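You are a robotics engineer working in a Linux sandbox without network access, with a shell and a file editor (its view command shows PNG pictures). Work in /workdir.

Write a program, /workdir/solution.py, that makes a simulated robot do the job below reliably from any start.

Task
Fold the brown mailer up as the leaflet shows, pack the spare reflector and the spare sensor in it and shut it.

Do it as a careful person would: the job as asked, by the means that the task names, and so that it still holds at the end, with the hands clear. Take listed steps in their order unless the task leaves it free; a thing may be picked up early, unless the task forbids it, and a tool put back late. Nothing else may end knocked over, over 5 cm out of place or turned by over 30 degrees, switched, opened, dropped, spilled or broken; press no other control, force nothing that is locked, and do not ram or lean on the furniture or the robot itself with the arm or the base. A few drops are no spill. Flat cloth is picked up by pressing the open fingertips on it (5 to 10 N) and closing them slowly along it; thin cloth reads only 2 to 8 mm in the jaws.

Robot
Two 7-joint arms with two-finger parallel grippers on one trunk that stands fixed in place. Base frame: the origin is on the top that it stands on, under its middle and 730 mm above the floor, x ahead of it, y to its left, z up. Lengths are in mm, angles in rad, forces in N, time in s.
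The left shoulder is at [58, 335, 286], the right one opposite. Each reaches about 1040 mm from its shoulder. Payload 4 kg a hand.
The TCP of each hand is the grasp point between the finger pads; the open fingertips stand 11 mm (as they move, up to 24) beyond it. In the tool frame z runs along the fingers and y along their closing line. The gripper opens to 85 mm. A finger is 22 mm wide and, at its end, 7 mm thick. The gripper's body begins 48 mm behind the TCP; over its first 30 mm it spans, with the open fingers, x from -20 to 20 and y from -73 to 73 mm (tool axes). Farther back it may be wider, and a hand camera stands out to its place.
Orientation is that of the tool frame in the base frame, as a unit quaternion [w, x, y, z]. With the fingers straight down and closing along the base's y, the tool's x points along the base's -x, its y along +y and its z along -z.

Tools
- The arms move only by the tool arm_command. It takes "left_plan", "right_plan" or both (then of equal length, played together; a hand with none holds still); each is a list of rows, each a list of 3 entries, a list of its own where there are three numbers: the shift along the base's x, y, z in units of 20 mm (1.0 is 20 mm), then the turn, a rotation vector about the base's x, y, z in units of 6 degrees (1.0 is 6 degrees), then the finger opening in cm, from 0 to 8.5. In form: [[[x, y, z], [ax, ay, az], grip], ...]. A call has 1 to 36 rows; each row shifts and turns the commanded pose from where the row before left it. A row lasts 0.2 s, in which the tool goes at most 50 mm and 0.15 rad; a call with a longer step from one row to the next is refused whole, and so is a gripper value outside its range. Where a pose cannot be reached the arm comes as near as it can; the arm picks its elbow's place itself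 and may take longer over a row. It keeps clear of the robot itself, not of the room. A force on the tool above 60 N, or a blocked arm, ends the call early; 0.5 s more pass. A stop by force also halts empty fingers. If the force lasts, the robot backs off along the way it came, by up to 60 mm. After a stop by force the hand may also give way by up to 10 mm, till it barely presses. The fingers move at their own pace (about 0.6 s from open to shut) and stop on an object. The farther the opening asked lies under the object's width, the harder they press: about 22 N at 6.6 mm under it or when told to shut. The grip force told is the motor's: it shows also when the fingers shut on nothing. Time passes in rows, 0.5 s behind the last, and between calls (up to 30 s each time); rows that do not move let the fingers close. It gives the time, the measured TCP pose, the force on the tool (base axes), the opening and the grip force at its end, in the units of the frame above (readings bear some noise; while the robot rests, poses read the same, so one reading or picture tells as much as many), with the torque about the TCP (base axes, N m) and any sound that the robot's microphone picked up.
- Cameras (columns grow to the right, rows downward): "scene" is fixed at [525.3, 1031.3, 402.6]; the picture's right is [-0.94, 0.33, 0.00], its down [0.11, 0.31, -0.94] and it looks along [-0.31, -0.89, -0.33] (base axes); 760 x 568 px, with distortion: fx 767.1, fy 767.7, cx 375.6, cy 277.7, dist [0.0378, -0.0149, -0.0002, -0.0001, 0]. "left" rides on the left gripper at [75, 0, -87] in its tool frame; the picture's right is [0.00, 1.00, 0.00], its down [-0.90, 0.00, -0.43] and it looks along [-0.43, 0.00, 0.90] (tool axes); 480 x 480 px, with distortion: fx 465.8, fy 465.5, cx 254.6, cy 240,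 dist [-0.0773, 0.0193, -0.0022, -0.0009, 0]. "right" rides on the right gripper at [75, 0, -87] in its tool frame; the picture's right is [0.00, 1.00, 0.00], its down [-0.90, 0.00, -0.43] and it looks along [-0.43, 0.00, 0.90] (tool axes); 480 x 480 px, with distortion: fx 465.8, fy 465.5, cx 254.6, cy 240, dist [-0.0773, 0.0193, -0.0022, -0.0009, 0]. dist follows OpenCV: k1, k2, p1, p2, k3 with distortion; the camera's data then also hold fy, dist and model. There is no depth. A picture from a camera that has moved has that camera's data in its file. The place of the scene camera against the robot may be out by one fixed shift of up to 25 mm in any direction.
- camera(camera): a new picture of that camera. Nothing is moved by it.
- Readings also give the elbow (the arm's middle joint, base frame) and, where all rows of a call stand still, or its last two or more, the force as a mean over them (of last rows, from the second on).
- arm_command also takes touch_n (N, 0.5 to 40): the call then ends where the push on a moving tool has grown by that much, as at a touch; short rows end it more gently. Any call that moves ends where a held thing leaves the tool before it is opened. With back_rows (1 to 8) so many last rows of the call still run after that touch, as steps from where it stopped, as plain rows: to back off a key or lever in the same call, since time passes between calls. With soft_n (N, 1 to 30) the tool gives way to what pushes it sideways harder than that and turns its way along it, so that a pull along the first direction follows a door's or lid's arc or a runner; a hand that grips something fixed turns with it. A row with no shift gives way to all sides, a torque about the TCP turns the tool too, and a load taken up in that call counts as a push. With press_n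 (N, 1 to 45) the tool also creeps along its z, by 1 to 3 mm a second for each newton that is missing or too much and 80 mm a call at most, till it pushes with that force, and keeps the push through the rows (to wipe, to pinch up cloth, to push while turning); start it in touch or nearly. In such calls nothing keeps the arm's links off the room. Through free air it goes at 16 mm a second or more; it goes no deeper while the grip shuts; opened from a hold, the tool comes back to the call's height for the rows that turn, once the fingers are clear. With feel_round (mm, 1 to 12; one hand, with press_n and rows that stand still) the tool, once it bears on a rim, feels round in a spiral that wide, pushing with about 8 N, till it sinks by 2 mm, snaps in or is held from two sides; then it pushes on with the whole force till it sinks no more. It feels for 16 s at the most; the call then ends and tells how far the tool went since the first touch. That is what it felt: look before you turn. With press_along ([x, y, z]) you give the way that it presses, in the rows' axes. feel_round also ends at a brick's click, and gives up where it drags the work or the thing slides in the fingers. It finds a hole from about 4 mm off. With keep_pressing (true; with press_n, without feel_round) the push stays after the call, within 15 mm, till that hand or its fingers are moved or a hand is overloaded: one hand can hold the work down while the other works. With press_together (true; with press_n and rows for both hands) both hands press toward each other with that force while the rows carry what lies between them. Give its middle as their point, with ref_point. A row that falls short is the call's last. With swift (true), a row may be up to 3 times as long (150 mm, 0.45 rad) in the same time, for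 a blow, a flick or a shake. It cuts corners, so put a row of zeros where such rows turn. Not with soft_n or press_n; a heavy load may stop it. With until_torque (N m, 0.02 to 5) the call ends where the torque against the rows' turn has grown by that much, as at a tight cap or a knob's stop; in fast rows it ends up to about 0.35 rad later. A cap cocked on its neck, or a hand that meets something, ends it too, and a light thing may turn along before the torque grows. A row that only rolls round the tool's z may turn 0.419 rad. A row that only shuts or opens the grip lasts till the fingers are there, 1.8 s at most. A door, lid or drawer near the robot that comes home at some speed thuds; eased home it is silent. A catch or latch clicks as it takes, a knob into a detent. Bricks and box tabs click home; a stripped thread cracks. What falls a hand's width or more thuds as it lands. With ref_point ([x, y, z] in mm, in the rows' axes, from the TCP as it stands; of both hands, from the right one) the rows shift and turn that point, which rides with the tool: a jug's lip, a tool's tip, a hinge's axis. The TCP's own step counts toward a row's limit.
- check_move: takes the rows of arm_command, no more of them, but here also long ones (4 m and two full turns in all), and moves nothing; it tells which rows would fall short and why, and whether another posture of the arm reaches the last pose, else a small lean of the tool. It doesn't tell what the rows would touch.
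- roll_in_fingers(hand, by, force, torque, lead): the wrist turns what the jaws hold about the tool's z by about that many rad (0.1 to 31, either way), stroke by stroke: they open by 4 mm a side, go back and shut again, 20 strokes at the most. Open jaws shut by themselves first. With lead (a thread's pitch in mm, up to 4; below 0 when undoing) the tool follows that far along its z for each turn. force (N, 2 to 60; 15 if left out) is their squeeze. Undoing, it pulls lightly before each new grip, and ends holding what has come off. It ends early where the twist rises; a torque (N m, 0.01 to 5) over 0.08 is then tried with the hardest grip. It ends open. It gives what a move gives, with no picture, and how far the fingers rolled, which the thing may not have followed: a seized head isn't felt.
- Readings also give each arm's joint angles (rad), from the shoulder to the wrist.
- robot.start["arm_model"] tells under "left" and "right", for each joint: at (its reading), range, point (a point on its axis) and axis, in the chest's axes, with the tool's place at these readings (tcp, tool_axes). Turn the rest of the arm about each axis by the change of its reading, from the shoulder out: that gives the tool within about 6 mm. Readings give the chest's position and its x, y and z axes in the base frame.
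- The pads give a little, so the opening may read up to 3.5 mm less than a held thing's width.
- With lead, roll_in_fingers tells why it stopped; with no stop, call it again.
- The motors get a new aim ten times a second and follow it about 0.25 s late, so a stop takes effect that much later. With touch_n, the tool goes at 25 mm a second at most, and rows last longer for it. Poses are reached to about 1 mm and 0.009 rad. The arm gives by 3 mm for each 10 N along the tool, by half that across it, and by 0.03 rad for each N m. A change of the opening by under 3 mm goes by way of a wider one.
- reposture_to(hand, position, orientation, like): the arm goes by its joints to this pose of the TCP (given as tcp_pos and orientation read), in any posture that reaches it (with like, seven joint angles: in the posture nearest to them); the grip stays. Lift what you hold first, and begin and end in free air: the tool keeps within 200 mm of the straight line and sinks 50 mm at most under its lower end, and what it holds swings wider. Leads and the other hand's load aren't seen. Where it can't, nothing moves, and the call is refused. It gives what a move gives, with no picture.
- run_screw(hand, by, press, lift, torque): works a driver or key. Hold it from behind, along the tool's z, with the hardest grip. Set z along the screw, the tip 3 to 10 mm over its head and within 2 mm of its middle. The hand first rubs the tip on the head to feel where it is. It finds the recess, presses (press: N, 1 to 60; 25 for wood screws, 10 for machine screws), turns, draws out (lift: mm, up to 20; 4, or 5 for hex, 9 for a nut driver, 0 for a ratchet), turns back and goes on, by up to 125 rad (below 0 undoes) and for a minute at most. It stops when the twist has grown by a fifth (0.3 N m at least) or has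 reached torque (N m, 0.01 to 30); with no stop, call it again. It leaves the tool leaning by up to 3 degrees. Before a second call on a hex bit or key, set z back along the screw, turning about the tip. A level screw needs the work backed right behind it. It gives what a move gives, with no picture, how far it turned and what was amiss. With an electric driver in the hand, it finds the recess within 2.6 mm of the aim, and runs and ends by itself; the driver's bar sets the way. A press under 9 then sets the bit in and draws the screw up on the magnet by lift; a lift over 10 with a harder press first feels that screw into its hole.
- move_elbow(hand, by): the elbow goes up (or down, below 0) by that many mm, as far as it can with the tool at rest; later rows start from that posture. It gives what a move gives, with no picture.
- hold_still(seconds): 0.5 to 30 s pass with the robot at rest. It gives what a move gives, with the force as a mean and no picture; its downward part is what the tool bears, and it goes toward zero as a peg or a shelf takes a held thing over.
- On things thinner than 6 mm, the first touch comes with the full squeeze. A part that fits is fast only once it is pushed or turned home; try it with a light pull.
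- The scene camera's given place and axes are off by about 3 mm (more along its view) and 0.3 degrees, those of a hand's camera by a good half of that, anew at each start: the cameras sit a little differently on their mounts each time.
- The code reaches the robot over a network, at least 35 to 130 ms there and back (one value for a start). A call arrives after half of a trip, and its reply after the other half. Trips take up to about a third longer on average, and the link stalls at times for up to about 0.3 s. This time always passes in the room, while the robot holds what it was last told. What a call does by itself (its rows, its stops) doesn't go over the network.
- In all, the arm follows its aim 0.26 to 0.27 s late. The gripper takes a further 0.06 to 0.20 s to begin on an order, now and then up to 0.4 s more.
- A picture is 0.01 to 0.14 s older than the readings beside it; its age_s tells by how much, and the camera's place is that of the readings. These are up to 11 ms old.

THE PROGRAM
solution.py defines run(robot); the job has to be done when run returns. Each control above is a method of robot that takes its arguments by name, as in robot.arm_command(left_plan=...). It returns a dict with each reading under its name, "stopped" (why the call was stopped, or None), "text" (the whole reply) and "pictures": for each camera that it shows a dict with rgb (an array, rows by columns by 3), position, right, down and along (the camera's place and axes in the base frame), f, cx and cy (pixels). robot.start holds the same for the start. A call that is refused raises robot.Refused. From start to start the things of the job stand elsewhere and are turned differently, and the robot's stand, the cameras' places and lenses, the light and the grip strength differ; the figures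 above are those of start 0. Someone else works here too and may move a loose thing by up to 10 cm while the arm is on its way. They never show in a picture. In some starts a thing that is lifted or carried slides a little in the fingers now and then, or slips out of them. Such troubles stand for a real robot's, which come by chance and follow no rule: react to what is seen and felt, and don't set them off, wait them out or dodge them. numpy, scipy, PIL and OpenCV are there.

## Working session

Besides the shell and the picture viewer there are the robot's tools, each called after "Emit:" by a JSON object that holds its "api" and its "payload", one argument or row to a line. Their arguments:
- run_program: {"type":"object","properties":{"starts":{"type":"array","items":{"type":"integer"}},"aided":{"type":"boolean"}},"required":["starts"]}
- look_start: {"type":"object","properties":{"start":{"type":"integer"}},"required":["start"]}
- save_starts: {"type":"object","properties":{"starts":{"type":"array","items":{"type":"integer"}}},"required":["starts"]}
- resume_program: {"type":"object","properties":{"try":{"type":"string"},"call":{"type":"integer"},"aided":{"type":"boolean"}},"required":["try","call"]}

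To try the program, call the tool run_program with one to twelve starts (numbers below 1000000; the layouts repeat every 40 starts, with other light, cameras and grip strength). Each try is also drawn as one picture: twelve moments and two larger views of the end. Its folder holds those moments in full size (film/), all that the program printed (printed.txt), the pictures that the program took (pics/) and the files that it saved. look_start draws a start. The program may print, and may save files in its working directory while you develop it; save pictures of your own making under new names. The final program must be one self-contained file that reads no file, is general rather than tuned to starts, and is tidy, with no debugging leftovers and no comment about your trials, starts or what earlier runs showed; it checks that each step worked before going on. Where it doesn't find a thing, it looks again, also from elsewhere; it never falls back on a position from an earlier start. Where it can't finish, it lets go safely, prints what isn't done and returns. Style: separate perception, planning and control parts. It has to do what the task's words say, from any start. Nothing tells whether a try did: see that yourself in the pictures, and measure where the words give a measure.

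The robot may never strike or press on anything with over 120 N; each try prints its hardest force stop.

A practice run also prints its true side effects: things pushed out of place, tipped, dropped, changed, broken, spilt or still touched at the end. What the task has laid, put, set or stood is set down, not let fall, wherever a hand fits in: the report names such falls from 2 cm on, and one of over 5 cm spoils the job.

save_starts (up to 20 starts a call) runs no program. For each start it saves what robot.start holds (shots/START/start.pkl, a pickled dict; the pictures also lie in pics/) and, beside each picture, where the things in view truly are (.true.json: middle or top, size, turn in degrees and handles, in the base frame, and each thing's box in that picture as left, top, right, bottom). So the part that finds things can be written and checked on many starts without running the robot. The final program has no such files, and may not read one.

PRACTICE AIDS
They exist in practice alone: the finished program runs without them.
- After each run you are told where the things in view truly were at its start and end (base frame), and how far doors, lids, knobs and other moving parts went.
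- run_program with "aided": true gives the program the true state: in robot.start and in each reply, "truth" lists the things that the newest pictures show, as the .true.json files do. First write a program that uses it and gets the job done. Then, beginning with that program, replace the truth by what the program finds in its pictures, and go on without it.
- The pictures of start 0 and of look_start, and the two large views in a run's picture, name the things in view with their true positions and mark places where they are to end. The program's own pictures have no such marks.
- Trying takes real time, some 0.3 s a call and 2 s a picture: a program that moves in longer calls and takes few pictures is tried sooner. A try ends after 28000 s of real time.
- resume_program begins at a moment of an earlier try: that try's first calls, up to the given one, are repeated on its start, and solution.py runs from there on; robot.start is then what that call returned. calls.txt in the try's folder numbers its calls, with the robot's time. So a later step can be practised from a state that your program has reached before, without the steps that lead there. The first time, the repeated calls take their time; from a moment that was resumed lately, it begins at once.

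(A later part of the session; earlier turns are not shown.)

```bash
cd /workdir && sed -n 480,1000p solution.py
```

```text
        shape = view.fill(mailer.slabs().values())
        core, rim, near = (cv2.erode(shape, np.ones((5, 5))), cv2.dilate(shape, np.ones((5, 5))),
                           cv2.dilate(shape, np.ones((41, 41))))
        core &= 1 - view.fill([mailer.inside()])
        wrong += view.blue[core > 0].sum() + view.card[near > rim].sum()
        total += view.card[shape > 0].sum()
    return (wrong + 1) / (total + 1)


def track_mailer(views, mailer, doubts=(), shift=0):
    """The mailer as the views show it. The folds named in doubts may be far from what was expected;
    shift is how far it may have slid beyond a few mm."""
    def scan(name, candidates, lines):
        scores = [agreement(views, mailer.changed({name: value}), lines) - abs(value - expected[name]) / 30
                  for value in candidates]
        return mailer.changed({name: candidates[np.argmax(scores)]})

    expected = mailer
    for reach in (shift, shift / 2, shift / 4, shift / 8) if shift else ():
        for name, size in (("x", 1), ("y", 1), ("yaw", 0.4)):
            mailer = scan(name, mailer[name] + size * np.linspace(-reach, reach, 21), False)
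    for lines in (False, True):
        for name in doubts:
            lowest = LOWEST_FOLD.get(name if isinstance(name, str) else name[0], 0)
            mailer = scan(name, np.append(np.arange(lowest, 100, 3), expected[name]), lines)
        spread = {name: 3 for name in list(PANELS)[1:] if mailer[name] > 3 or name in doubts}
        mailer = refine_mailer(views, mailer, {"x": 6, "y": 6, "yaw": 2, **spread}, (4, 3, 2) if lines else (10, 6, 4))
    return mailer


def card_gain(views, mailer):
    """The channel gains that give the card in these views its known tint."""
    pixels = np.concatenate([view.rgb[(view.fill(mailer.outlines().values()) > 0) & view.card] for view in views])
    pixels = pixels[pixels[:, 0] <= max(245, np.percentile(pixels[:, 0], 10))] if len(pixels) else pixels
    if len(pixels) < 2000:
        return np.ones(3)
    gain = CARD_TINT / np.median(pixels, 0)
    return gain / gain.mean()


def bench_map(views, mailer):
    """The cells that show as the mailer's bench with nothing standing on it."""
    blank = BENCH.fill(mailer.outlines().values())
    seen = (sum(view.on_plane(view.blue, BENCH, 0) for view in views) > 0.5) | (blank > 0)
    seen = cv2.morphologyEx(seen.astype(np.uint8), cv2.MORPH_CLOSE, np.ones((3, 3)))
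    _, parts = cv2.connectedComponents(cv2.morphologyEx(seen, cv2.MORPH_OPEN, np.ones((5, 5))))
    return parts == np.bincount(parts[blank > 0]).argmax()


def far_edge(bench):
    """The points (x, y) at which the free bench ends ahead of the robot, from right to left."""
    lengths = binary_fill_holes(bench)[:, BENCH.points[0, :, 0] >= 280].cumprod(1).sum(1)
    return np.column_stack([280 + BENCH.cell * (lengths - 0.5), BENCH.points[:, 0, 1]])[lengths > 0]


def item_colour(view, name):
    """The pixels that have this item's colour."""
    if name == "reflector":
        return (view.warmth > 0.2) & (view.greenness < -0.12)
    bench = np.median(view.warmth[view.blue]) if view.blue.any() else -0.2
    return (view.warmth < bench - 0.25) & (view.rgb[..., 2] > 30) & (view.greenness < 0.12)


def fit_outline(view, item, reach, yaws):
    """The item's pose, within reach mm and at one of yaws, whose top has the sharpest four edges in the view."""
    half, best = int(reach + item.length / 2) + 3, (-1, None)
    a, b = np.meshgrid(np.arange(-half, half + 1), np.arange(-half, half + 1))
    span = np.arange(half - reach, half + reach + 1)
    for yaw in yaws:
        along, across = heading(yaw), heading(yaw + 90)
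        points = item.centre + item.height * UP + a[..., None] * along + b[..., None] * across
        patch = np.log(view.sample(view.rgb, view.project(points)) + 20)
        ends = cv2.blur(cv2.Sobel(patch, -1, 1, 0, scale=0.25), (1, item.width - 8))
        sides = cv2.blur(cv2.Sobel(patch, -1, 0, 1, scale=0.25), (item.length - 8, 1))
        ends, sides = (np.tanh(np.linalg.norm(edges, axis=2) / 0.5) for edges in (ends, sides))
        score = np.prod([ends[np.ix_(span, span + k * (item.length // 2))]
                         * sides[np.ix_(span + k * (item.width // 2), span)] for k in (1, -1)], 0) ** 0.25
        row, column = np.unravel_index(score.argmax(), score.shape)
        if score[row, column] > best[0]:
            centre = item.centre + (column - reach) * along + (row - reach) * across
            best = score[row, column], Item(item.name, centre, yaw)
    return best


def judge_item(view, item):
    """The share of the item that has its colour, and of the ground round it that is bench or card."""
    body, inner, outer = (view.fill([np.vstack([item.outline(margin, z) for z in (0, item.height)])]) > 0
                          for margin in (-3, 5, 20))
    colour, ring = item_colour(view, item.name), outer & ~inner
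    ground = (view.blue | view.card) & ~colour
    return colour[body].sum() / max(body.sum(), 1), ground[ring].sum() / max(ring.sum(), 1)


def search_item(views, name, bench):
    """The item, if one of the views shows it on the bench or in the mailer, and how surely."""
    near_bench = cv2.dilate(bench.astype(np.uint8), np.ones((17, 17))) > 0
    best = None, 0.27
    for view in views:
        colour = near_bench & (view.on_plane(item_colour(view, name), BENCH, Item.SIZES[name][2]) > 0.3)
        colour = cv2.morphologyEx(colour.astype(np.uint8), cv2.MORPH_CLOSE, np.ones((3, 3)))
        _, _, stats, middles = cv2.connectedComponentsWithStats(colour)
        for area, middle in zip(stats[1:, cv2.CC_STAT_AREA] * BENCH.cell ** 2, middles[1:]):
            guess = Item(name, BENCH.corner + BENCH.cell * middle, 0)
            if not 500 < area < 9000 or judge_item(view, guess)[1] < 0.35:
                continue
            _, item = fit_outline(view, guess, 26, range(0, 180, 5))
            sharpness, item = fit_outline(view, item, 3, item.yaw + np.arange(-4, 5))
            coloured, clear = judge_item(view, item)
            score = sharpness * min(1, 0.3 + 2 * coloured) * clear * unit(view.position - item.centre)[2] ** 0.5
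            if score > best[1]:
                best = item, score
    return best


class Eyes:
    """The hand cameras, with what the blank has taught of their mounts and colour casts."""

    def __init__(self, arms):
        self.arms = arms
        self.mounts = {hand: np.zeros(6) for hand in HANDS}
        self.gains = {hand: np.ones(3) for hand in HANDS}

    def view(self, hand):
        return View(hand, self.arms.picture(hand), self.arms.opening(hand), self.mounts[hand], self.gains[hand])

    def calibrate(self, views, mailer):
        """Learns from views of the flat blank from several sides, and returns the blank's exact place."""
        for hand in HANDS:
            own = [view for view in views if view.camera == hand]
            self.gains[hand] = self.gains[hand] * card_gain(own, mailer)
            for view in own:
                view.set_gain(self.gains[hand])
        spread = {"x": 10, "y": 10, "yaw": 3}
        mailer = refine_mailer(views, mailer, spread, (15, 8, 5))
        return refine_mailer(views, mailer, spread, (6, 4, 3, 2), self.mounts)


# ------------------------------------------------------------------------------------------
# Planning
# ------------------------------------------------------------------------------------------


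def eased(hand, waypoint):
    """The waypoint, shifted level toward or from the shoulder till the arm is at ease there."""
    point, rotation, opening = waypoint
    wrist = wrist_from_shoulder(hand, point, rotation)
    outward = heading(bearing(wrist))
    point = point + max(np.sqrt(max(NEAREST ** 2 - wrist[2] ** 2, 0)) - wrist @ outward, 0) * outward
    for _ in range(30):
        if np.linalg.norm(wrist_from_shoulder(hand, point, rotation)) > FARTHEST or wrist_bend(hand, point, rotation) > MOST_BEND:
            point = point - 8 * outward
    return point, rotation, opening


def free_route(hand, start, goal, height=0, wound=0.0):
    """Waypoints up, over at that height or above, and down to goal. They turn the way that the last joint,
    wound as far as given, allows, and keep within the arm's reach."""
    (p0, r0, _), (p1, r1, opening) = start, goal
    height = max(p0[2], p1[2], height)
    (az0, lean0), (az1, lean1) = tool_angles(r0), tool_angles(r1)
    out0, out1 = (bearing(wrist_from_shoulder(hand, p, r)) for p, r in ((p0, r0), (p1, r1)))
    twist = wrap(az1 - out1) - (wound + wrap(az0 - out0 - wound)) + out1 - out0
    path = []
    for k in np.linspace(0, 1, int(max(abs(twist) / 33, np.linalg.norm((p1 - p0)[:2]) / 130)) + 2):
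        point, rotation = vec(*(p0 + k * (p1 - p0))[:2], height), turn(lean0 + k * (lean1 - lean0)) @ tool(az0 + k * twist)
        path.append(eased(hand, (point, rotation, opening if k else start[2])))
    return path + [goal]


def within_reach(hand, waypoint):
    wrist = wrist_from_shoulder(hand, *waypoint[:2])
    twist = wrap(tool_angles(waypoint[1])[0] - bearing(wrist))
    return NEAREST - 1 <= np.linalg.norm(wrist) <= FARTHEST and abs(twist) <= 150 and abs(bearing(wrist)) < 125


def frame_in_reach(hand, mailer, place, frames):
    """The first of the tool frames in which the hand reaches that place on the mailer, else the last."""
    for frame in frames:
        if within_reach(hand, tips_on(mailer.point(*place), mailer.tool(*frame), OPEN)):
            break
    return frame


def hand_balls(waypoint):
    """Balls (x, y, z, radius) that cover the fingers, the gripper, its camera and the wrist."""
    position, rotation, opening = waypoint
    balls = [(0, k * y, z, radius) for k in (1, -1) for y, z, radius in
             ((opening / 2 + 4, 8, 11), (opening / 2 + 8, -16, 13), (opening / 2 + 18, -42, 15), (58, -75, 15))]
    balls += [(0, 0, -z, 44) for z in range(110, 340, 45)]
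    balls += [(82, 0, -97, 22), (58, 28, -152, 28), (58, -28, -152, 28), (-40, 0, -100, 20)]
    balls = np.array(balls, float)
    balls[:, :3] = balls[:, :3] @ rotation.T + position
    return balls


def gap(balls, others):
    distances = np.linalg.norm(balls[:, None, :3] - others[:, :3], axis=2)
    return (distances - balls[:, None, 3] - others[:, 3]).min()


def sampled(path):
    """The waypoints of the path, with three more on each leg."""
    return [(p0 + k * (p1 - p0), turn(turn_vector(r1 @ r0.T), k) @ r0, OPEN if opening is None else opening)
            for (p0, r0, _), (p1, r1, opening) in zip(path, path[1:]) for k in np.linspace(0, 1, 5)]


def hands_gap(way, other):
    """The least room between two hands that go along these ways together; on a shorter way a hand waits."""
    pairs = zip_longest(way, other, fillvalue=min(way, other, key=len)[-1])
    return min(gap(hand_balls(one), hand_balls(two)) for one, two in pairs)


def robot_balls():
    """Balls that cover the two arms' columns and the mast between them."""
    balls = [(x, y, z, 48 if z < 220 else 68) for x, y, _ in SHOULDER.values() for z in range(10, 320, 30)]
    balls += [(0, 0, 20, 52), (25, 0, 70, 40)] + [(-0.125 * z, 0, z, 32) for z in range(70, 700, 35)]
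    return np.array(balls, float)


class Site:
    """The free bench, the fixed things round it, and where on it the mailer lies at each stage of the job:
    while flat, while the lid is rising, for packing and the wings, for the tuck flap, and for shutting.
    On a walled bench a wall stands ahead, with the leaflet's easel before it on the left."""

    def __init__(self, bench, walled):
        self.bench, self.fixed = bench, robot_balls()
        self.wall, self.lead = np.inf, 1
        places = {"flat": (280, 0), "rising": (380, 0), "wings": (280, 0), "tuck": (280, 0), "shut": (280, 0)}
        if walled:
            edge = far_edge(bench)
            self.wall, self.lead = np.percentile(edge[:, 0], 85), -1
            easel = edge[(edge[:, 0] < self.wall - 150) & (edge[:, 1] > -150)]
            slope = [(x + 25 + 0.72 * z, y, z, 20) for x, y in easel[2::5] for z in range(10, 270, 25)]
            self.fixed = np.vstack([self.fixed, *slope, (self.wall + 1e6, 0, 0, 1e6)])
            corner = easel[:, 1].min(initial=np.inf)
            y = min(corner - 280, -150)
            places = {"flat": (min(380, self.wall - 260), y), "rising": (440, y), "wings": (285, -150),
                      "tuck": (min(245, self.wall - 395), -140), "shut": (min(190, self.wall - 460), min(corner - 180, -160))}
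        self.places = {stage: Mailer({"x": x, "y": y, "yaw": 90}) for stage, (x, y) in places.items()}

    def flank(self, side, distance):
        """The y that lies that far to this side of all the places."""
        return side * (max(side * place["y"] for place in self.places.values()) + distance)

    def slide(self, mailer, goal):
        """The stations on the blank's way to goal. On a walled bench it first goes sideways, past the easel."""
        return [goal] if self.lead > 0 else [mailer.changed({"y": goal["y"]}), goal]

    def off_wall(self, waypoint):
        """The waypoint, drawn in if the hand would come near the wall."""
        balls = hand_balls(waypoint)
        return shifted(waypoint, -max((balls[:, 0] + balls[:, 3]).max() + 25 - self.wall, 0) * X)

    def obstacles(self, mailer, items=()):
        """Balls on the fixed things, on what stands up of the mailer, and on these items."""
        points = [outline.mean(0) + k * (point - outline.mean(0)) for outline in mailer.outlines().values()
                  for a, b in zip(outline, np.roll(outline, -1, 0))
                  for point in np.linspace(a, b, int(np.linalg.norm(b - a) // 25) + 2) for k in (1, 0.6, 0.2)]
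        balls = [(*point, 3) for point in points if point[2] > 8]
        balls += [(*(item.centre + 10 * UP + k * item.length * heading(item.yaw)), item.width / 2)
                  for item in items for k in (-0.3, 0, 0.3)]
        return np.vstack([self.fixed, *balls])


class Crease:
    """A point on a crease whose panel lies along flat and folds toward rise; paths for shut fingers on it."""

    def __init__(self, point, flat, rise=UP):
        self.point, self.flat, self.rise = point, flat, rise

    def along(self, angle):
        return self.flat * cos(angle) + self.rise * sin(angle)

    def at(self, angle, radius):
        return self.point + radius * self.along(angle)

    def push(self, rotation, angle, radius):
        """The fingertips on the panel's outer face."""
        inward = self.along(angle + 90)
        return tips_against(self.at(angle, radius) - inward * CARD / 2, inward, rotation)

    def sweep(self, rotation, angles, radius):
        return [self.push(rotation, angle, radius) for angle in angles]

    def beside(self, rotation, distance, height):
        """The fingertips that far from the crease and that high above the bench."""
        return tips_on(vec(*(self.point + distance * self.flat)[:2], height), rotation)

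    def prop(self, rotation, angle, length, bite=0, under=20):
        """The fingers' side against the free edge of the rising panel."""
        return self.beside(rotation, length * cos(angle) + CARD / 2 * sin(angle) + 13 - bite,
                           max(1.5, CARD / 2 + length * sin(angle) - under))


class SideWall:
    """Waypoints for the hand that rolls a side wall. The wall's folds are those of its outer panel, of the
    narrow strip on its top, and of its inner panel."""

    V = 30

    def __init__(self, mailer, side):
        self.mailer, self.side = mailer, side
        self.rotation = mailer.tool(0, 17)
        self.crease = Crease(mailer.point(side * 108, self.V, CARD / 2), side * mailer.u)

    def at(self, u, z, opening=0, tilt=0, width=0):
        """The fingertips about u and at the height z when they stand that wide; tilt leans the wrist inward."""
        rotation = self.mailer.tool(0, 17, -self.side * tilt)
        return with_grip(tips_on(self.mailer.point(self.side * u, self.V, z), rotation, width), opening)

    def astride(self, z, width):
        """The fingers open by that width, the outer one on the upright wall."""
        return self.at(110 - width / 2, z, width, width=width)

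    def under_edge(self, outer, inner, clear=0):
        point = self.crease.at(outer, 70) + 62 * self.crease.along(outer + inner) + (13 + clear) * self.crease.flat
        return tips_on(vec(*point[:2], max(4, point[2] - 25)), self.rotation)

    def on_inner_panel(self, outer, top, inner, radius, opening=0):
        """The finger that is nearer the mailer's middle on the inner panel, at these three folds."""
        along, rotation = self.crease.along, self.rotation
        point = self.crease.at(outer, 63) + 7 * along(outer + top) + radius * along(outer + top + inner)
        inward = along(outer + top + inner + 90)
        finger = -np.sign(rotation[:, 1] @ self.crease.flat)
        middle = rotation @ vec(0, finger * (opening / 2 + 3.5), 0)
        lead = ((tip_corners(opening, (finger,)) @ rotation.T - middle) @ inward).max()
        return tips_at(point - (lead + CARD / 2) * inward - middle, rotation, opening)

    def on_top(self, v, z, opening=0):
        return with_grip(tips_on(self.mailer.point(self.side * 104, v, z), self.mailer.tool(0, 12)), opening)


def front_crease(mailer, u):
    return Crease(mailer.point(u, -66.5, CARD / 2), -mailer.v)


def back_ear_crease(mailer, side):
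    return Crease(mailer.point(side * 104.5, 98, CARD / 2), side * mailer.u)


def front_pinch(mailer, u, azimuth):
    """The way in to the raised front wall, ending with the wall pinched."""
    crease, rotation = front_crease(mailer, u), mailer.tool(azimuth, 20)
    path = [tips_at(crease.at(angle, 38), rotation, opening) for angle, opening in ((48, 60), (58, 40), (66, 20), (70, 0))]
    return [drawn_back(path[0], 35)] + path


def carried(waypoint, mailer, goal):
    """The waypoint of a hand that holds the mailer, once the mailer has come to goal."""
    rotation = goal.frame @ mailer.frame.T
    return goal.origin + rotation @ (waypoint[0] - mailer.origin), rotation @ waypoint[1], waypoint[2]


def front_lift(mailer, u, frame):
    """The two strokes in which the fingers' narrow side raises the flat front wall by its edge: a short one by
    friction, and a long one from below."""
    crease, rotation = front_crease(mailer, u), mailer.tool(*frame)
    short = ((0, -7, -5), (0, -7, 3), (0, -7, 3), (0, 10, 3), (10, 13, 3), (20, 15, 3), (30, 15, 4))
    long = ((0, -3, -22), (0, -10, -14), (0, -10, -2), (10, 10, 9), (20, 10, 10), (32, 10, 13), (45, 9, 16), (57, 7, 18),
            (68, 5, 18), (80, 3, 18))
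    return [[crease.beside(rotation, 63 * cos(angle) + 11 - bite, 63 * sin(angle) - under) for angle, bite, under in stroke]
            for stroke in (short, long)]


def plan_handles(mailer, site):
    """Ways to raise the front wall and carry the blank to its place by it, the best first. Each gives the lifting
    hand's side, its place along the wall, its frame for the lift, its azimuth for the pinch, and the place and
    frame of the pinning hand."""
    goal, options = site.places["flat"], []
    fixed = site.obstacles(mailer.changed({"front": 0, ("front ear", 1): 0, ("front ear", -1): 0}))
    for side, u, azimuth, lean in product((1, -1) if site.lead > 0 else (-1,), (40, 10, -40, 70, -70), (-90, 90), (0, -10, 10)):
        _, lift = front_lift(mailer, side * u, (0, 0, side * lean))
        pinch = front_pinch(mailer, side * u, side * azimuth)[-1]
        poses = [lift[2], lift[-1], pinch]
        if not all(within_reach(HAND[side], pose) for pose in poses + [carried(pinch, mailer, goal)]):
            continue
        lifter = np.vstack([hand_balls(pose) for pose in poses])
        if gap(lifter, fixed) < 12:
            continue
        for pin_u, pin_v, pin_azimuth, pin_lean in product((0, -20, -45, -80), (45, 20), (180, -78, 0), (0, 12)):
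            place, frame = (side * (u + pin_u), pin_v, CARD), (side * pin_azimuth, pin_lean)
            pin = tips_on(mailer.point(*place), mailer.tool(*frame), OPEN)
            if abs(place[0]) > 110 or not within_reach(HAND[-side], pin):
                continue
            room = min(gap(hand_balls(pin), fixed), gap(hand_balls(pin), lifter))
            if room > 10:
                cost = (abs(lean) + pin_lean + abs(u - 40) / 8 + abs(pin_u) / 4 + (azimuth > 0) * 5
                        + (pin_azimuth != 180) * 6 + max(0, 25 - room) - side)
                options.append((cost, side, side * u, (0, 0, side * lean), side * azimuth, place, frame))
    return [option[1:] for option in sorted(options, key=lambda option: option[0])]


def between(mailer, goal, share):
    values = {name: mailer[name] + share * (goal[name] - mailer[name]) for name in ("x", "y")}
    return mailer.changed({**values, "yaw": mailer["yaw"] + share * wrap(goal["yaw"] - mailer["yaw"])})


def turning_stations(mailer, site):
    """The poses through which a blank that faces the robot slides into the open and turns round clockwise."""
    if not mailer.faces_robot():
        return []
    stations = []
    for share in np.linspace(0, 1, 15):
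        yaw = mailer["yaw"] - share * ((mailer["yaw"] - 100) % 360)
        middle = site.places["flat"].origin + vec(-150, 45, 0) + max(2.5 * share - 1.5, 0) * vec(55, 10, 0)
        x, y, _ = middle - 60 * heading(yaw + 90)
        stations.append(mailer.changed({"x": x, "y": y, "yaw": wrap(yaw)}))
    return site.slide(mailer, stations[0]) + stations[1:]


def work_area(stations):
    """How far each cell lies from all that the flat blank sweeps on its way through the stations, from where it
    slides forward, and from where the fingers work round it at the last."""
    flat = [Mailer(station.place()) for station in stations]
    flat.append(flat[-1].changed({"x": flat[-1]["x"] + 100}))
    swept = [outline for a, b in zip(flat, flat[1:]) for share in np.linspace(0, 1, 12)
             for outline in between(a, b, share).outlines().values()]
    swept.append([flat[-2].point(u, v, 0) for u, v in ((268, -20), (268, 45), (195, 120), (-195, 120), (-268, 45), (-268, -20))])
    return cv2.distanceTransform(1 - BENCH.fill(swept), cv2.DIST_L2, 5) * BENCH.cell


def room_for(item, distances):
    """The least of the distances under the item."""
    under = BENCH.fill([item.outline()]) > 0
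    return distances[under].min() if under.any() else 0.0


class Grasp:
    """A hand's hold on an item: across its width, the wrist leaning along its length toward the camera.
    The hand may come skewed, offset along the item, or aside, so that the closing fingers slide the item."""

    def __init__(self, hand, item, half_turn, lean, skew=0, offset=0, aside=0):
        self.hand, self.item, self.half_turn, self.lean = hand, item, half_turn, lean
        self.skew, self.offset, self.aside = skew, offset, aside

    def pose(self, centre, azimuth, opening):
        """The waypoint for the item standing at centre with its length along azimuth."""
        rotation = turn(UP, azimuth) @ tool(0, self.lean)
        point = centre + self.offset * heading(azimuth) + 3 * UP + 6 * rotation[:, 2] * (1, 1, 0)
        return with_grip(tips_on(point, rotation, self.item.width), opening)

    def pick(self):
        azimuth = self.item.yaw + self.half_turn
        opening = min(OPEN, self.item.width + 26 + 2 * abs(self.aside))
        return self.pose(self.item.centre + self.aside * heading(azimuth + 90), azimuth + self.skew, opening)

    def hover(self):
        return drawn_back(self.pick(), 70)

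    def put(self, centre, azimuth):
        return self.pose(centre, azimuth, self.item.width - 8)


def plan_grasps(item, obstacles, bench, leans):
    """Holds on the item that the hands can take, the best first."""
    options, spare = [], (OPEN - item.width) / 2 - 5
    for hand, half_turn, lean, skew, offset, aside in product(HANDS, (0, 180), leans, (0, 12, -12, 22, -22), (0, 15),
                                                              (0, spare, -spare)):
        grasp = Grasp(hand, item, half_turn, lean, skew, offset, aside)
        pick = grasp.pick()
        if abs(aside) + abs(skew) > spare + 12 or not all(within_reach(hand, pose) for pose in (pick, grasp.hover(), shifted(pick, 35 * UP))):
            continue
        balls = hand_balls(pick)
        room = gap(balls, obstacles)
        if room > 5:
            room = min(room, gap(hand_balls(grasp.hover()), obstacles) + 10)
            columns, rows = np.clip(BENCH.cells(balls).astype(int), 0, np.array(bench.shape[::-1]) - 1).T
            awkward = abs(lean) * (2 if lean < 0 else 1) + 2.5 * abs(skew) + offset + 1.5 * abs(aside)
            across = max(0, -SIDE[hand] * item.centre[1])
            options.append((awkward + across / 4 + 2 * (~bench[rows, columns]).sum() + 2 * max(0, 25 - room), grasp))
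    return [grasp for _, grasp in sorted(options, key=lambda option: option[0])]


def plan_spots(item, free, site, side):
    """Places on that side of the mailer's where the item can wait, its length pointing ahead; the best first."""
    wanted = vec(265, site.flank(side, 320), 0)
    spots = [Item(item.name, (x, site.flank(side, y)), 0) for x in range(190, 420, 15) for y in range(230, 560, 15)]
    spots = [spot for spot in spots if room_for(spot, free) > 18]
    return sorted(spots, key=lambda spot: np.linalg.norm(spot.centre - wanted))


def way_to_spot(grasp, spot, height=35):
    """The way of the lifted item from where it lies to above the spot."""
    start = shifted(with_grip(grasp.pick(), grasp.item.width - 8), height * UP)
    return free_route(grasp.hand, start, shifted(grasp.put(spot.centre, spot.yaw), height * UP))[:-1]


def slot_in(mailer, item, side):
    return mailer.point(side * (60 - 0.55 * item.width), 5, CARD)


def way_to_slot(grasp, mailer, side):
    """The way of the lifted item: low to the mailer's side, then over the side wall to above its slot."""
    azimuth, near = mailer["yaw"] - 90, np.sign((grasp.item.centre - mailer.origin) @ mailer.u)
    gate = Item(grasp.item.name, mailer.point(near * 215, -12, 0), azimuth)
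    low, slot = way_to_spot(grasp, gate), grasp.put(slot_in(mailer, grasp.item, side), azimuth)
    over = shifted(slot, 84 * UP)
    high = (vec(*low[-1][0][:2], over[0][2]), *over[1:])
    return low + [high, shifted(over, -8 * mailer.v), over]


def way_is_free(hand, way, obstacles):
    return all(within_reach(hand, pose) for pose in way) and all(gap(hand_balls(pose), obstacles) > 4 for pose in sampled(way))


# ------------------------------------------------------------------------------------------
# Control
# ------------------------------------------------------------------------------------------


class StepFailed(Exception):
    """A step did not come out as it should."""


class DeadEnd(Exception):
    """Trying the step again will not help."""


class Arms:
    """Takes the hands through waypoints (position, rotation, opening); None keeps an entry as it is."""
```

```bash
cd /workdir && sed -n 1000,1440p solution.py
```

```text
    ROWS = 36
    CRUISE = 150
    HOME = [0.79, 0.2, 1.03, 1.65, -0.17, 1.39, 0.0]

    def __init__(self, robot):
        self.robot = robot
        self.reply = robot.start
        self.aim = {hand: self.pose(hand) for hand in HANDS}
        self.grip = {hand: float(np.clip(self.opening(hand), 0, OPEN)) for hand in HANDS}
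        self.homes = {hand: vec(360, SIDE[hand] * 250, 330) for hand in HANDS}
        self.clicks = 0

    def pose(self, hand):
        w, x, y, z = self.reply[hand + "_orientation"]
        return vec(*self.reply[hand + "_tcp_pos"]), Rotation.from_quat([x, y, z, w]).as_matrix()

    def force(self, hand):
        return vec(*self.reply[hand + "_contact_force"])

    def opening(self, hand):
        return self.reply[hand + "_opening"]


    def elbow_sticks_out(self, hand, goal):
        """Whether the elbow stands outward of the wrist, and would come outward of the shoulder at goal."""
        now, then = (bearing(wrist_from_shoulder(hand, *pose[:2])) for pose in (self.here(hand), goal))
        elbow = self.reply[hand + "_elbow"] - SHOULDER[hand]
        return SIDE[hand] * (turn(UP, -now) @ elbow)[1] > 20 and SIDE[hand] * (turn(UP, then - now) @ elbow)[1] > 0

    def here(self, hand):
        return (*self.aim[hand], self.grip[hand])

    def picture(self, camera):
        reply = self.robot.camera(camera=camera)
        return reply["pictures"][camera]

    def _rows(self, paths, speed, spin):
        """Rows for each hand, the waypoint that each row leads to, and the waypoints filled in."""
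        rows, filled, owner = {hand: [] for hand in paths}, {hand: [] for hand in paths}, []
        for i in range(max(map(len, paths.values()))):
            steps = {}
            for hand, path in paths.items():
                last = filled[hand][-1] if i else self.here(hand)
                new = [old if entry is None else entry for entry, old in zip(path[min(i, len(path) - 1)], last)]
                filled[hand].append(new)
                steps[hand] = new[0] - last[0], turn_vector(new[1] @ last[1].T), new[2]
            count = int(max(1, *(np.ceil(max(np.linalg.norm(shift) / speed, np.linalg.norm(twist) / spin))
                                 for shift, twist, _ in steps.values())))
            for hand, (shift, twist, opening) in steps.items():
                rows[hand] += [[(shift / count / 20).tolist(), (twist / count / 6).tolist(), opening / 10]] * count
            owner += [i] * count
        return rows, owner, filled

    def move(self, paths, speed=45, spin=8, carrying=False, make_way=True, **options):
        """Plays the paths together, at speed mm and spin degrees a row. Tells whether they ran to their end.
        It goes on where card has left the fingers, and once where the arms are in each other's way."""
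        rows, owner, filled = self._rows(paths, speed, spin)
        for first in range(0, len(owner), self.ROWS):
            plans = {hand + "_plan": rows[hand][first:first + self.ROWS] for hand in paths}
            self.reply = self.robot.arm_command(**plans, **options)
            self.clicks += sum(line.count("click") for line in self.reply["text"].split("\n") if "heard" in line)
            stopped, short = self.reply["stopped"], "out of reach" in self.reply["text"]
            if stopped or short:
                break
        for hand in paths:
            self.aim[hand] = self.pose(hand) if stopped or short else tuple(filled[hand][-1][:2])
            self.grip[hand] = filled[hand][-1][2]
        for hand in re.findall(r"\((left|right) hand\)", stopped or ""):
            self.aim[hand] = self.pose(hand)
        released = not carrying and re.search(r"row (\d+).*left the tool", stopped or "")
        crowded = make_way and not stopped and re.search(r"row (\d+): the arm would meet the other", self.reply["text"])
        if crowded:
            self.raise_elbows()
        if released or crowded:
            rest = owner[min(first + int((released or crowded)[1]), len(owner)) - 1]
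            return self.move({hand: filled[hand][rest:] for hand in paths}, speed, spin, carrying,
                             make_way and not crowded, **options)
        return not stopped and not short

    def raise_elbows(self):
        for hand in HANDS:
            with suppress(self.robot.Refused):
                self.reply = self.robot.move_elbow(hand=hand, by=300)

    def follow(self, hand, path, speed=45, spin=8, **options):
        return self.move({hand: path}, speed, spin, **options)

    def feel(self, hand, shift, force, speed=5):
        """Goes straight on by shift, or till the tool meets that force. Returns how far it went."""
        (position, rotation), length = self.aim[hand], np.linalg.norm(shift)
        if self.follow(hand, [(position + shift, None, None)], speed, carrying=True, touch_n=force):
            return length
        gone = (self.pose(hand)[0] - position) @ shift / length
        if "row's line" in (self.reply["stopped"] or ""):
            self.aim[hand] = position + gone * shift / length, rotation
        return gone

    def trouble(self):
        return self.reply.get("stopped") or "out of reach"

    def route(self, hand, goal, height=CRUISE):
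        wound = -SIDE[hand] * np.degrees(self.reply[hand + "_joint angles"][6])
        return free_route(hand, self.here(hand), goal, height, wound)

    def routes(self, goals, height=CRUISE):
        """Routes of equal length for these hands, so that they come down together."""
        paths = {hand: self.route(hand, goal, height) for hand, goal in goals.items()}
        length = max(map(len, paths.values()))
        for path in paths.values():
            path[-1:-1] = [path[-2]] * (length - len(path))
        return paths

    def turns(self, goals, height):
        """The goals in groups: all in one if the hands keep apart on their routes, else in the safer order."""
        if len(goals) == 1:
            return [goals]
        ways = {hand: sampled([self.here(hand)] + path) for hand, path in self.routes(goals, height).items()}
        orders = [(hands_gap(*ways.values()), [goals])]
        for first, second in (HANDS, HANDS[::-1]):
            if orders[0][0] < 25:
                room = min(hands_gap(ways[first], ways[second][:1]), hands_gap(ways[first][-1:], ways[second]))
                orders.append((room - 5, [{hand: goals[hand]} for hand in (first, second)]))
        return max(orders, key=lambda order: order[0])[1]

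    def travel(self, goals, height=CRUISE):
        """Goes through free air to a waypoint for each hand, and comes to rest there."""
        for hand, goal in goals.items():
            if self.elbow_sticks_out(hand, goal):
                self.go_home(hand)
        for group in self.turns(goals, height):
            self._travel(group, height)

    def _travel(self, goals, height):
        """What the readings show of a lasting offset at the goals is taken into the aim."""
        def go():
            return self.move({hand: path + path[-1:] * 3 for hand, path in self.routes(goals, height).items()}, spin=8.4)

        if not go():
            for hand in [hand for hand in goals if f"{hand} hand out of reach" in self.reply["text"]]:
                self.go_home(hand)
            if self.reply["stopped"] or not go():
                raise StepFailed(f"a hand did not get to its place ({self.trouble()})")
        for hand in goals:
            self.aim[hand] = 0.7 * self.aim[hand][0] + 0.3 * self.pose(hand)[0], self.aim[hand][1]

    def go_home(self, hand):
        """Brings the arm by its joints, high over the bench, into a plain posture with the elbow tucked in."""
        position, rotation, opening = self.here(hand)
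        lifted = eased(hand, (vec(*position[:2], max(position[2], 330)), rotation, opening))
        if not self.follow(hand, [lifted]) and self.reply["stopped"]:
            raise StepFailed(f"the {hand} hand cannot rise ({self.trouble()})")
        for home in (self.homes[hand], self.homes[hand] + vec(-60, SIDE[hand] * 80, 120)):
            first_joint = self.HOME[0] - SIDE[hand] * np.radians(bearing(home - SHOULDER[hand]))
            with suppress(self.robot.Refused):
                self.reply = self.robot.reposture_to(hand=hand, position=home.tolist(), orientation=[0, 1, 0, 0],
                                                     like=[float(first_joint), *self.HOME[1:]])
                self.aim[hand] = self.pose(hand)
                return

    def draw_in(self, hand):
        """Draws a hand that stands far out in below its own forearm, feeling its way. At a touch it steps aside."""
        for aside in (0, 50, -100, 150):
            if aside:
                self.feel(hand, aside * X, 6)
            position = self.here(hand)[0]
            forearm = (self.reply[hand + "_elbow"] - position) * (1, 1, 0)
            length = min(np.linalg.norm(forearm), np.linalg.norm((SHOULDER[hand] - position)[:2]) - 230)
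            if SIDE[hand] * position[1] < 400 or length < 0:
                return
            shift = length * unit(forearm) + max(400 - position[2], 10) * UP
            if self.feel(hand, shift, 6, 25) > 0.99 * np.linalg.norm(shift):
                return
            self.follow(hand, [shifted(self.here(hand), -20 * unit(shift))])

    def reaches(self, paths):
        """Asks the robot whether the hands can go along these paths together."""
        rows, _, _ = self._rows(paths, 1000, 90)
        try:
            reply = self.robot.check_move(**{hand + "_plan": rows[hand] for hand in paths})
        except self.robot.Refused:
            return False
        return "short" not in reply["text"]

# ------------------------------------------------------------------------------------------
# The job
# ------------------------------------------------------------------------------------------

SIDES = (1, -1)
LOOKS = {"front": (150, -85, 250, 0, 16, 0), "above": (140, -120, 390, 0, 10, 0), "side": (175, -75, 190, 55, 9, 12)}
SURVEY = ((300, 240, -90), (380, 150, 0), (300, 240, 90))
SEARCH = ((385, 300, -35), (365, 220, -90), (380, 150, 0), (365, 220, 70))


def require(condition, trouble):
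    if not condition:
        raise StepFailed(trouble)


def still(rows, opening=None):
    return [(None, None, opening)] * rows


class Worker:
    """What all the steps share: the arms, the eyes, and what is known of the things."""

    def __init__(self, robot):
        self.arms = Arms(robot)
        self.eyes = Eyes(self.arms)
        self.mailer = self.site = self.held = None
        self.items = {}

    def glance(self, sides, doubts=None, shift=0):
        """Brings what is known of the mailer up to date, from where these hands are. doubts gives the folds
        that may have changed, with what is expected of them."""
        views, expected = [self.eyes.view(HAND[side]) for side in sides], self.mailer.changed(doubts or {})
        seen = track_mailer(views, expected, doubts or (), shift)
        if mismatch(views, seen) > 0.02:
            again = track_mailer(views, expected, doubts or (), 110)
            seen = min((seen, again), key=lambda mailer: mismatch(views, mailer))
        self.mailer = seen
        require(mismatch(views, seen) < 0.2, "the mailer does not look as it should")

    def look_pose(self, side, where="front"):
        """A place for looking at the mailer: over a front corner, from higher up, or from the side."""
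        u, v, z, azimuth, forward, outward = LOOKS[where]
        frame = self.mailer
        if frame.faces_robot():
            x, y, _ = frame.point(0, 110, 0)
            frame = Mailer({"x": x, "y": y, "yaw": 90})
        pose = frame.point(side * u, v, z), frame.tool(side * azimuth, forward, side * outward), OPEN
        return eased(HAND[side], self.site.off_wall(pose))

    def look(self, sides, doubts=None, shift=0, where="front"):
        self.arms.travel({HAND[side]: self.look_pose(side, where) for side in sides})
        self.glance(sides, doubts, shift)

    def follow(self, hand, path, speed=45, **options):
        require(self.arms.follow(hand, path, speed, **options), f"the {hand} hand was stopped ({self.arms.trouble()})")

    def both(self, path_of, speed=45, **options):
        done = self.arms.move({HAND[side]: path_of(side) for side in SIDES}, speed, **options)
        require(done, f"the hands were stopped ({self.arms.trouble()})")

    def pin(self, hand, place, frame, force=28):
        """Presses the blank on the bench with the open fingers."""
        point, rotation = self.mailer.point(*place), self.mailer.tool(*frame)
        self.arms.travel({hand: tips_on(point + 8 * UP, rotation, OPEN)}, 0)
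        self.follow(hand, [tips_on(point - 11 * UP, rotation, OPEN)], 5)
        pressure = self.arms.force(hand)[2]
        require(pressure > 5, "the pinning hand does not bear on the blank")
        if pressure < force - 4:
            self.follow(hand, [tips_on(point - min(26, 1 + 10 * force / pressure) * UP, rotation, OPEN)], 4)

    def require_pinch(self, hand, what, thickness=CARD):
        require(abs(self.arms.opening(hand) - thickness) < 2 + thickness / 6, f"the {hand} hand missed the {what}")

    def let_go(self, hand, opening=40):
        pose = with_grip(self.arms.here(hand), opening)
        self.arms.follow(hand, [pose] * 3 + [shifted(drawn_back(pose, 45), 15 * UP)])

    def hands_off(self):
        """Sets down what is carried, lets go and lifts both hands clear."""
        if "blocked" in self.arms.trouble():
            self.arms.raise_elbows()
        if self.held:
            hand, item, self.held = self.held.hand, self.held.item, None
            self.arms.feel(hand, -self.arms.here(hand)[0][2] * UP, 4)
            self.items[item.name] = Item(item.name, self.arms.pose(hand)[0], item.yaw)
            self.let_go(hand, min(OPEN, self.arms.opening(hand) + 12))
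        for hand in HANDS:
            if 1.5 < self.arms.opening(hand) < 14:
                self.let_go(hand, 30)
            position, rotation, _ = self.arms.here(hand)
            if position[2] < 200:
                self.arms.follow(hand, [(vec(*position[:2], 200), rotation, None)], 25)

    def attempt(self, step, arguments, folds, tries=6):
        """Does a step. After a failure it takes the hands off, looks at these folds and begins the step anew."""
        for number in range(tries):
            try:
                if number:
                    self.hands_off()
                if number and folds:
                    self.look(SIDES, {name: self.mailer[name] for name in folds}, 40, "above")
                return step(*arguments)
            except (StepFailed, self.arms.robot.Refused) as trouble:
                print(f"{step.__name__.replace('_', ' ')}: {trouble}")
        raise DeadEnd(f"{tries} attempts failed")


class Surveyor(Worker):
    """Finds the things."""

    def views_from(self, places, height=400):
        """A view from each hand at its (x, y, azimuth)."""
        self.arms.travel({hand: eased(hand, (vec(x, y, height), tool(azimuth), OPEN))
                          for hand, (x, y, azimuth) in places.items()})
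        return [self.eyes.view(hand) for hand in places]

    def mirrored_views(self, x, y, azimuth):
        return self.views_from({HAND[side]: (x, side * y, side * azimuth) for side in SIDES})

    def survey(self):
        for hand in HANDS:
            self.arms.draw_in(hand)
        views = [view for place in SURVEY for view in self.mirrored_views(*place)]
        mailer, share = search_blank(views)
        require(share > 0.4, "the flat mailer is not to be seen")
        self.mailer = self.eyes.calibrate(views, mailer)
        require(mismatch(views, self.mailer) < 0.1, "the views of the flat mailer do not agree")
        if self.mailer.faces_robot():
            views += self.mirrored_views(380, 150, -150)
        bench = bench_map(views, self.mailer)
        self.site = Site(bench, self.mailer.faces_robot() and far_edge(bench)[:, 0].max() > 540)
        for name in Item.SIZES:
            self.find(name, views)
        self.arms.homes = {HAND[side]: vec(360, self.site.flank(side, 250), 330) for side in SIDES}

    def find(self, name, views=()):
        """Finds an item: in these views, else from above its last place, else all over the bench."""
        item, sure = search_item(views, name, self.site.bench)
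        guess = item or self.items.get(name)
        if sure < 0.5 and guess:
            side = 1 if guess.centre[1] > 0 else -1
            self.stand_by(HAND[-side])
            for ahead, azimuth in ((80, 0), (20, -side * 50)):
                x, y = max(guess.centre[0] + ahead, 310), guess.centre[1] - side * 50
                closer = self.views_from({HAND[side]: (x, y, azimuth)}, 330)
                item, sure = max((item, sure), search_item(closer, name, self.site.bench), key=lambda found: found[1])
                if sure >= 0.5:
                    break
        for place in SEARCH:
            if item is None:
                item, sure = search_item(self.mirrored_views(*place), name, self.site.bench)
        require(item, f"the {name} is not to be seen")
        self.items[name] = item

    def stand_by(self, hand):
        place = vec(350, self.site.flank(SIDE[hand], 320), 240)
        if np.linalg.norm(self.arms.here(hand)[0] - place) > 30:
            self.arms.travel({hand: (place, tool(0), None)})


class Packer(Surveyor):
    """Moves the two items."""

    def obstacles(self, name):
        return self.site.obstacles(self.mailer, [item for other, item in self.items.items() if other != name])

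    def plan_packing(self, item, mailer, side):
        """A hold by the near hand in which the item can go straight into the mailer, and the way there."""
        obstacles = self.site.obstacles(mailer)
        for grasp in plan_grasps(item, obstacles, self.site.bench, range(10, 37, 4)):
            if grasp.skew == grasp.offset == grasp.aside == 0 and SIDE[grasp.hand] * (item.centre[1] - mailer["y"]) > 0:
                way = way_to_slot(grasp, mailer, side)
                if way_is_free(grasp.hand, way, obstacles):
                    yield grasp, way

    def plan_parking(self, item, stations):
        """A hold in which the item can go to a free spot beside the work place, and the way there."""
        ground = self.site.bench & (BENCH.fill([other.outline(25) for other in self.items.values() if other.name != item.name]) == 0)
        ground = ground | (BENCH.fill([item.outline(25)]) > 0)
        free = cv2.distanceTransform(ground.astype(np.uint8), cv2.DIST_L2, 5) * BENCH.cell
        free, obstacles = np.minimum(free, work_area(stations)), self.obstacles(item.name)
        spots = {hand: plan_spots(item, free, self.site, SIDE[hand])[:40] for hand in HANDS}
        for grasp in plan_grasps(item, obstacles, self.site.bench, range(-18, 55, 6))[:80]:
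            for spot in spots[grasp.hand]:
                way = way_to_spot(grasp, spot)
                if way_is_free(grasp.hand, way, obstacles):
                    yield grasp, way
                    break

    def approach(self, name, plans):
        """Brings a hand over the item by the first plan that the robot can carry out, and looks closely."""
        item = self.items[name]
        for hand in HANDS:
            self.stand_by(hand)
        for grasp, way in islice(plans(item), 40):
            if self.arms.reaches({grasp.hand: self.arms.route(grasp.hand, grasp.hover(), 220) + [grasp.pick()] + way}):
                break
        else:
            raise StepFailed(f"no hand can take the {name}")
        self.arms.travel({grasp.hand: grasp.hover()}, 220)
        if self.arms.elbow_sticks_out(grasp.hand, way[-1]):
            self.arms.go_home(grasp.hand)
            self.arms.travel({grasp.hand: grasp.hover()}, 220)
        view = self.eyes.view(grasp.hand)
        sharpness, seen = fit_outline(view, item, 22, item.yaw + np.arange(-12, 13))
        coloured, _ = judge_item(view, seen)
        if sharpness < (0.35 if np.linalg.norm(seen.centre - item.centre) < 6 else 0.5) or coloured < 0.1:
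            self.arms.follow(grasp.hand, [drawn_back(grasp.hover(), 90)] * 4)
            self.find(name, [view, self.eyes.view(grasp.hand)])
            return None
        self.items[name] = grasp.item = seen
        return grasp, way

    def transfer(self, name, plans):
        """Picks the item up, carries it along the planned way and sets it down."""
        for _ in range(3):
            ready = self.approach(name, plans)
            if ready:
                break
        require(ready, f"the {name} is not where it was seen")
        grasp, way = ready
        hand, width = grasp.hand, grasp.item.width
        self.follow(hand, [grasp.hover(), drawn_back(grasp.pick(), 36)], 20)
        require(self.arms.feel(hand, 36 * grasp.pick()[1][:, 2], 6) > 33, f"the fingers touched something above the {name}")
        self.follow(hand, still(5, width - 8))
        if not -4 < self.arms.opening(hand) - width < 4 + 0.45 * abs(grasp.skew):
            self.let_go(hand, width + 26)
            raise StepFailed(f"the fingers missed the {name}")
        self.held = grasp
        lifted = shifted(self.arms.here(hand), 35 * UP)
        arrived = self.arms.follow(hand, [lifted] + way[1:] + still(2), 30, spin=6, carrying=True)
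        drop = way[-1][0][2] - grasp.pick()[0][2]
        left = drop - self.arms.feel(hand, -(drop + 3) * UP, 3, 4) if arrived else drop
        if self.arms.opening(hand) < width - 5:
            self.held = None
            self.items[name] = Item(name, self.arms.pose(hand)[0], grasp.item.yaw)
            raise StepFailed(f"the {name} slipped out of the fingers")
        require(left < 12, f"the hand with the {name} was stopped ({self.arms.trouble()})")
        self.held = None
        pose = with_grip(self.arms.here(hand), max(width, self.arms.opening(hand)) + 10)
        self.follow(hand, [pose] * 4 + [shifted(drawn_back(pose, 25), 10 * UP), shifted(drawn_back(pose, 70), 50 * UP)]
                    + still(3), 30)
        azimuth = tool_angles(pose[1])[0]
        self.items[name] = Item(name, pose[0] + 15 * pose[1][:, 2] - grasp.offset * heading(azimuth), azimuth)
        view = self.eyes.view(hand)
        play = 10 + abs(grasp.skew)
        sharpness, seen = fit_outline(view, self.items[name], 20, azimuth + np.arange(-play, play + 1))
        require(sharpness > 0.45 and judge_item(view, seen)[0] > 0.1, f"the {name} is not where it was set down")
        self.items[name] = seen

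    def with_search(self, name, step):
        """Does step; if it fails, the item is looked for before the next attempt."""
        try:
            step()
        except StepFailed:
            self.hands_off()
            self.find(name)
```

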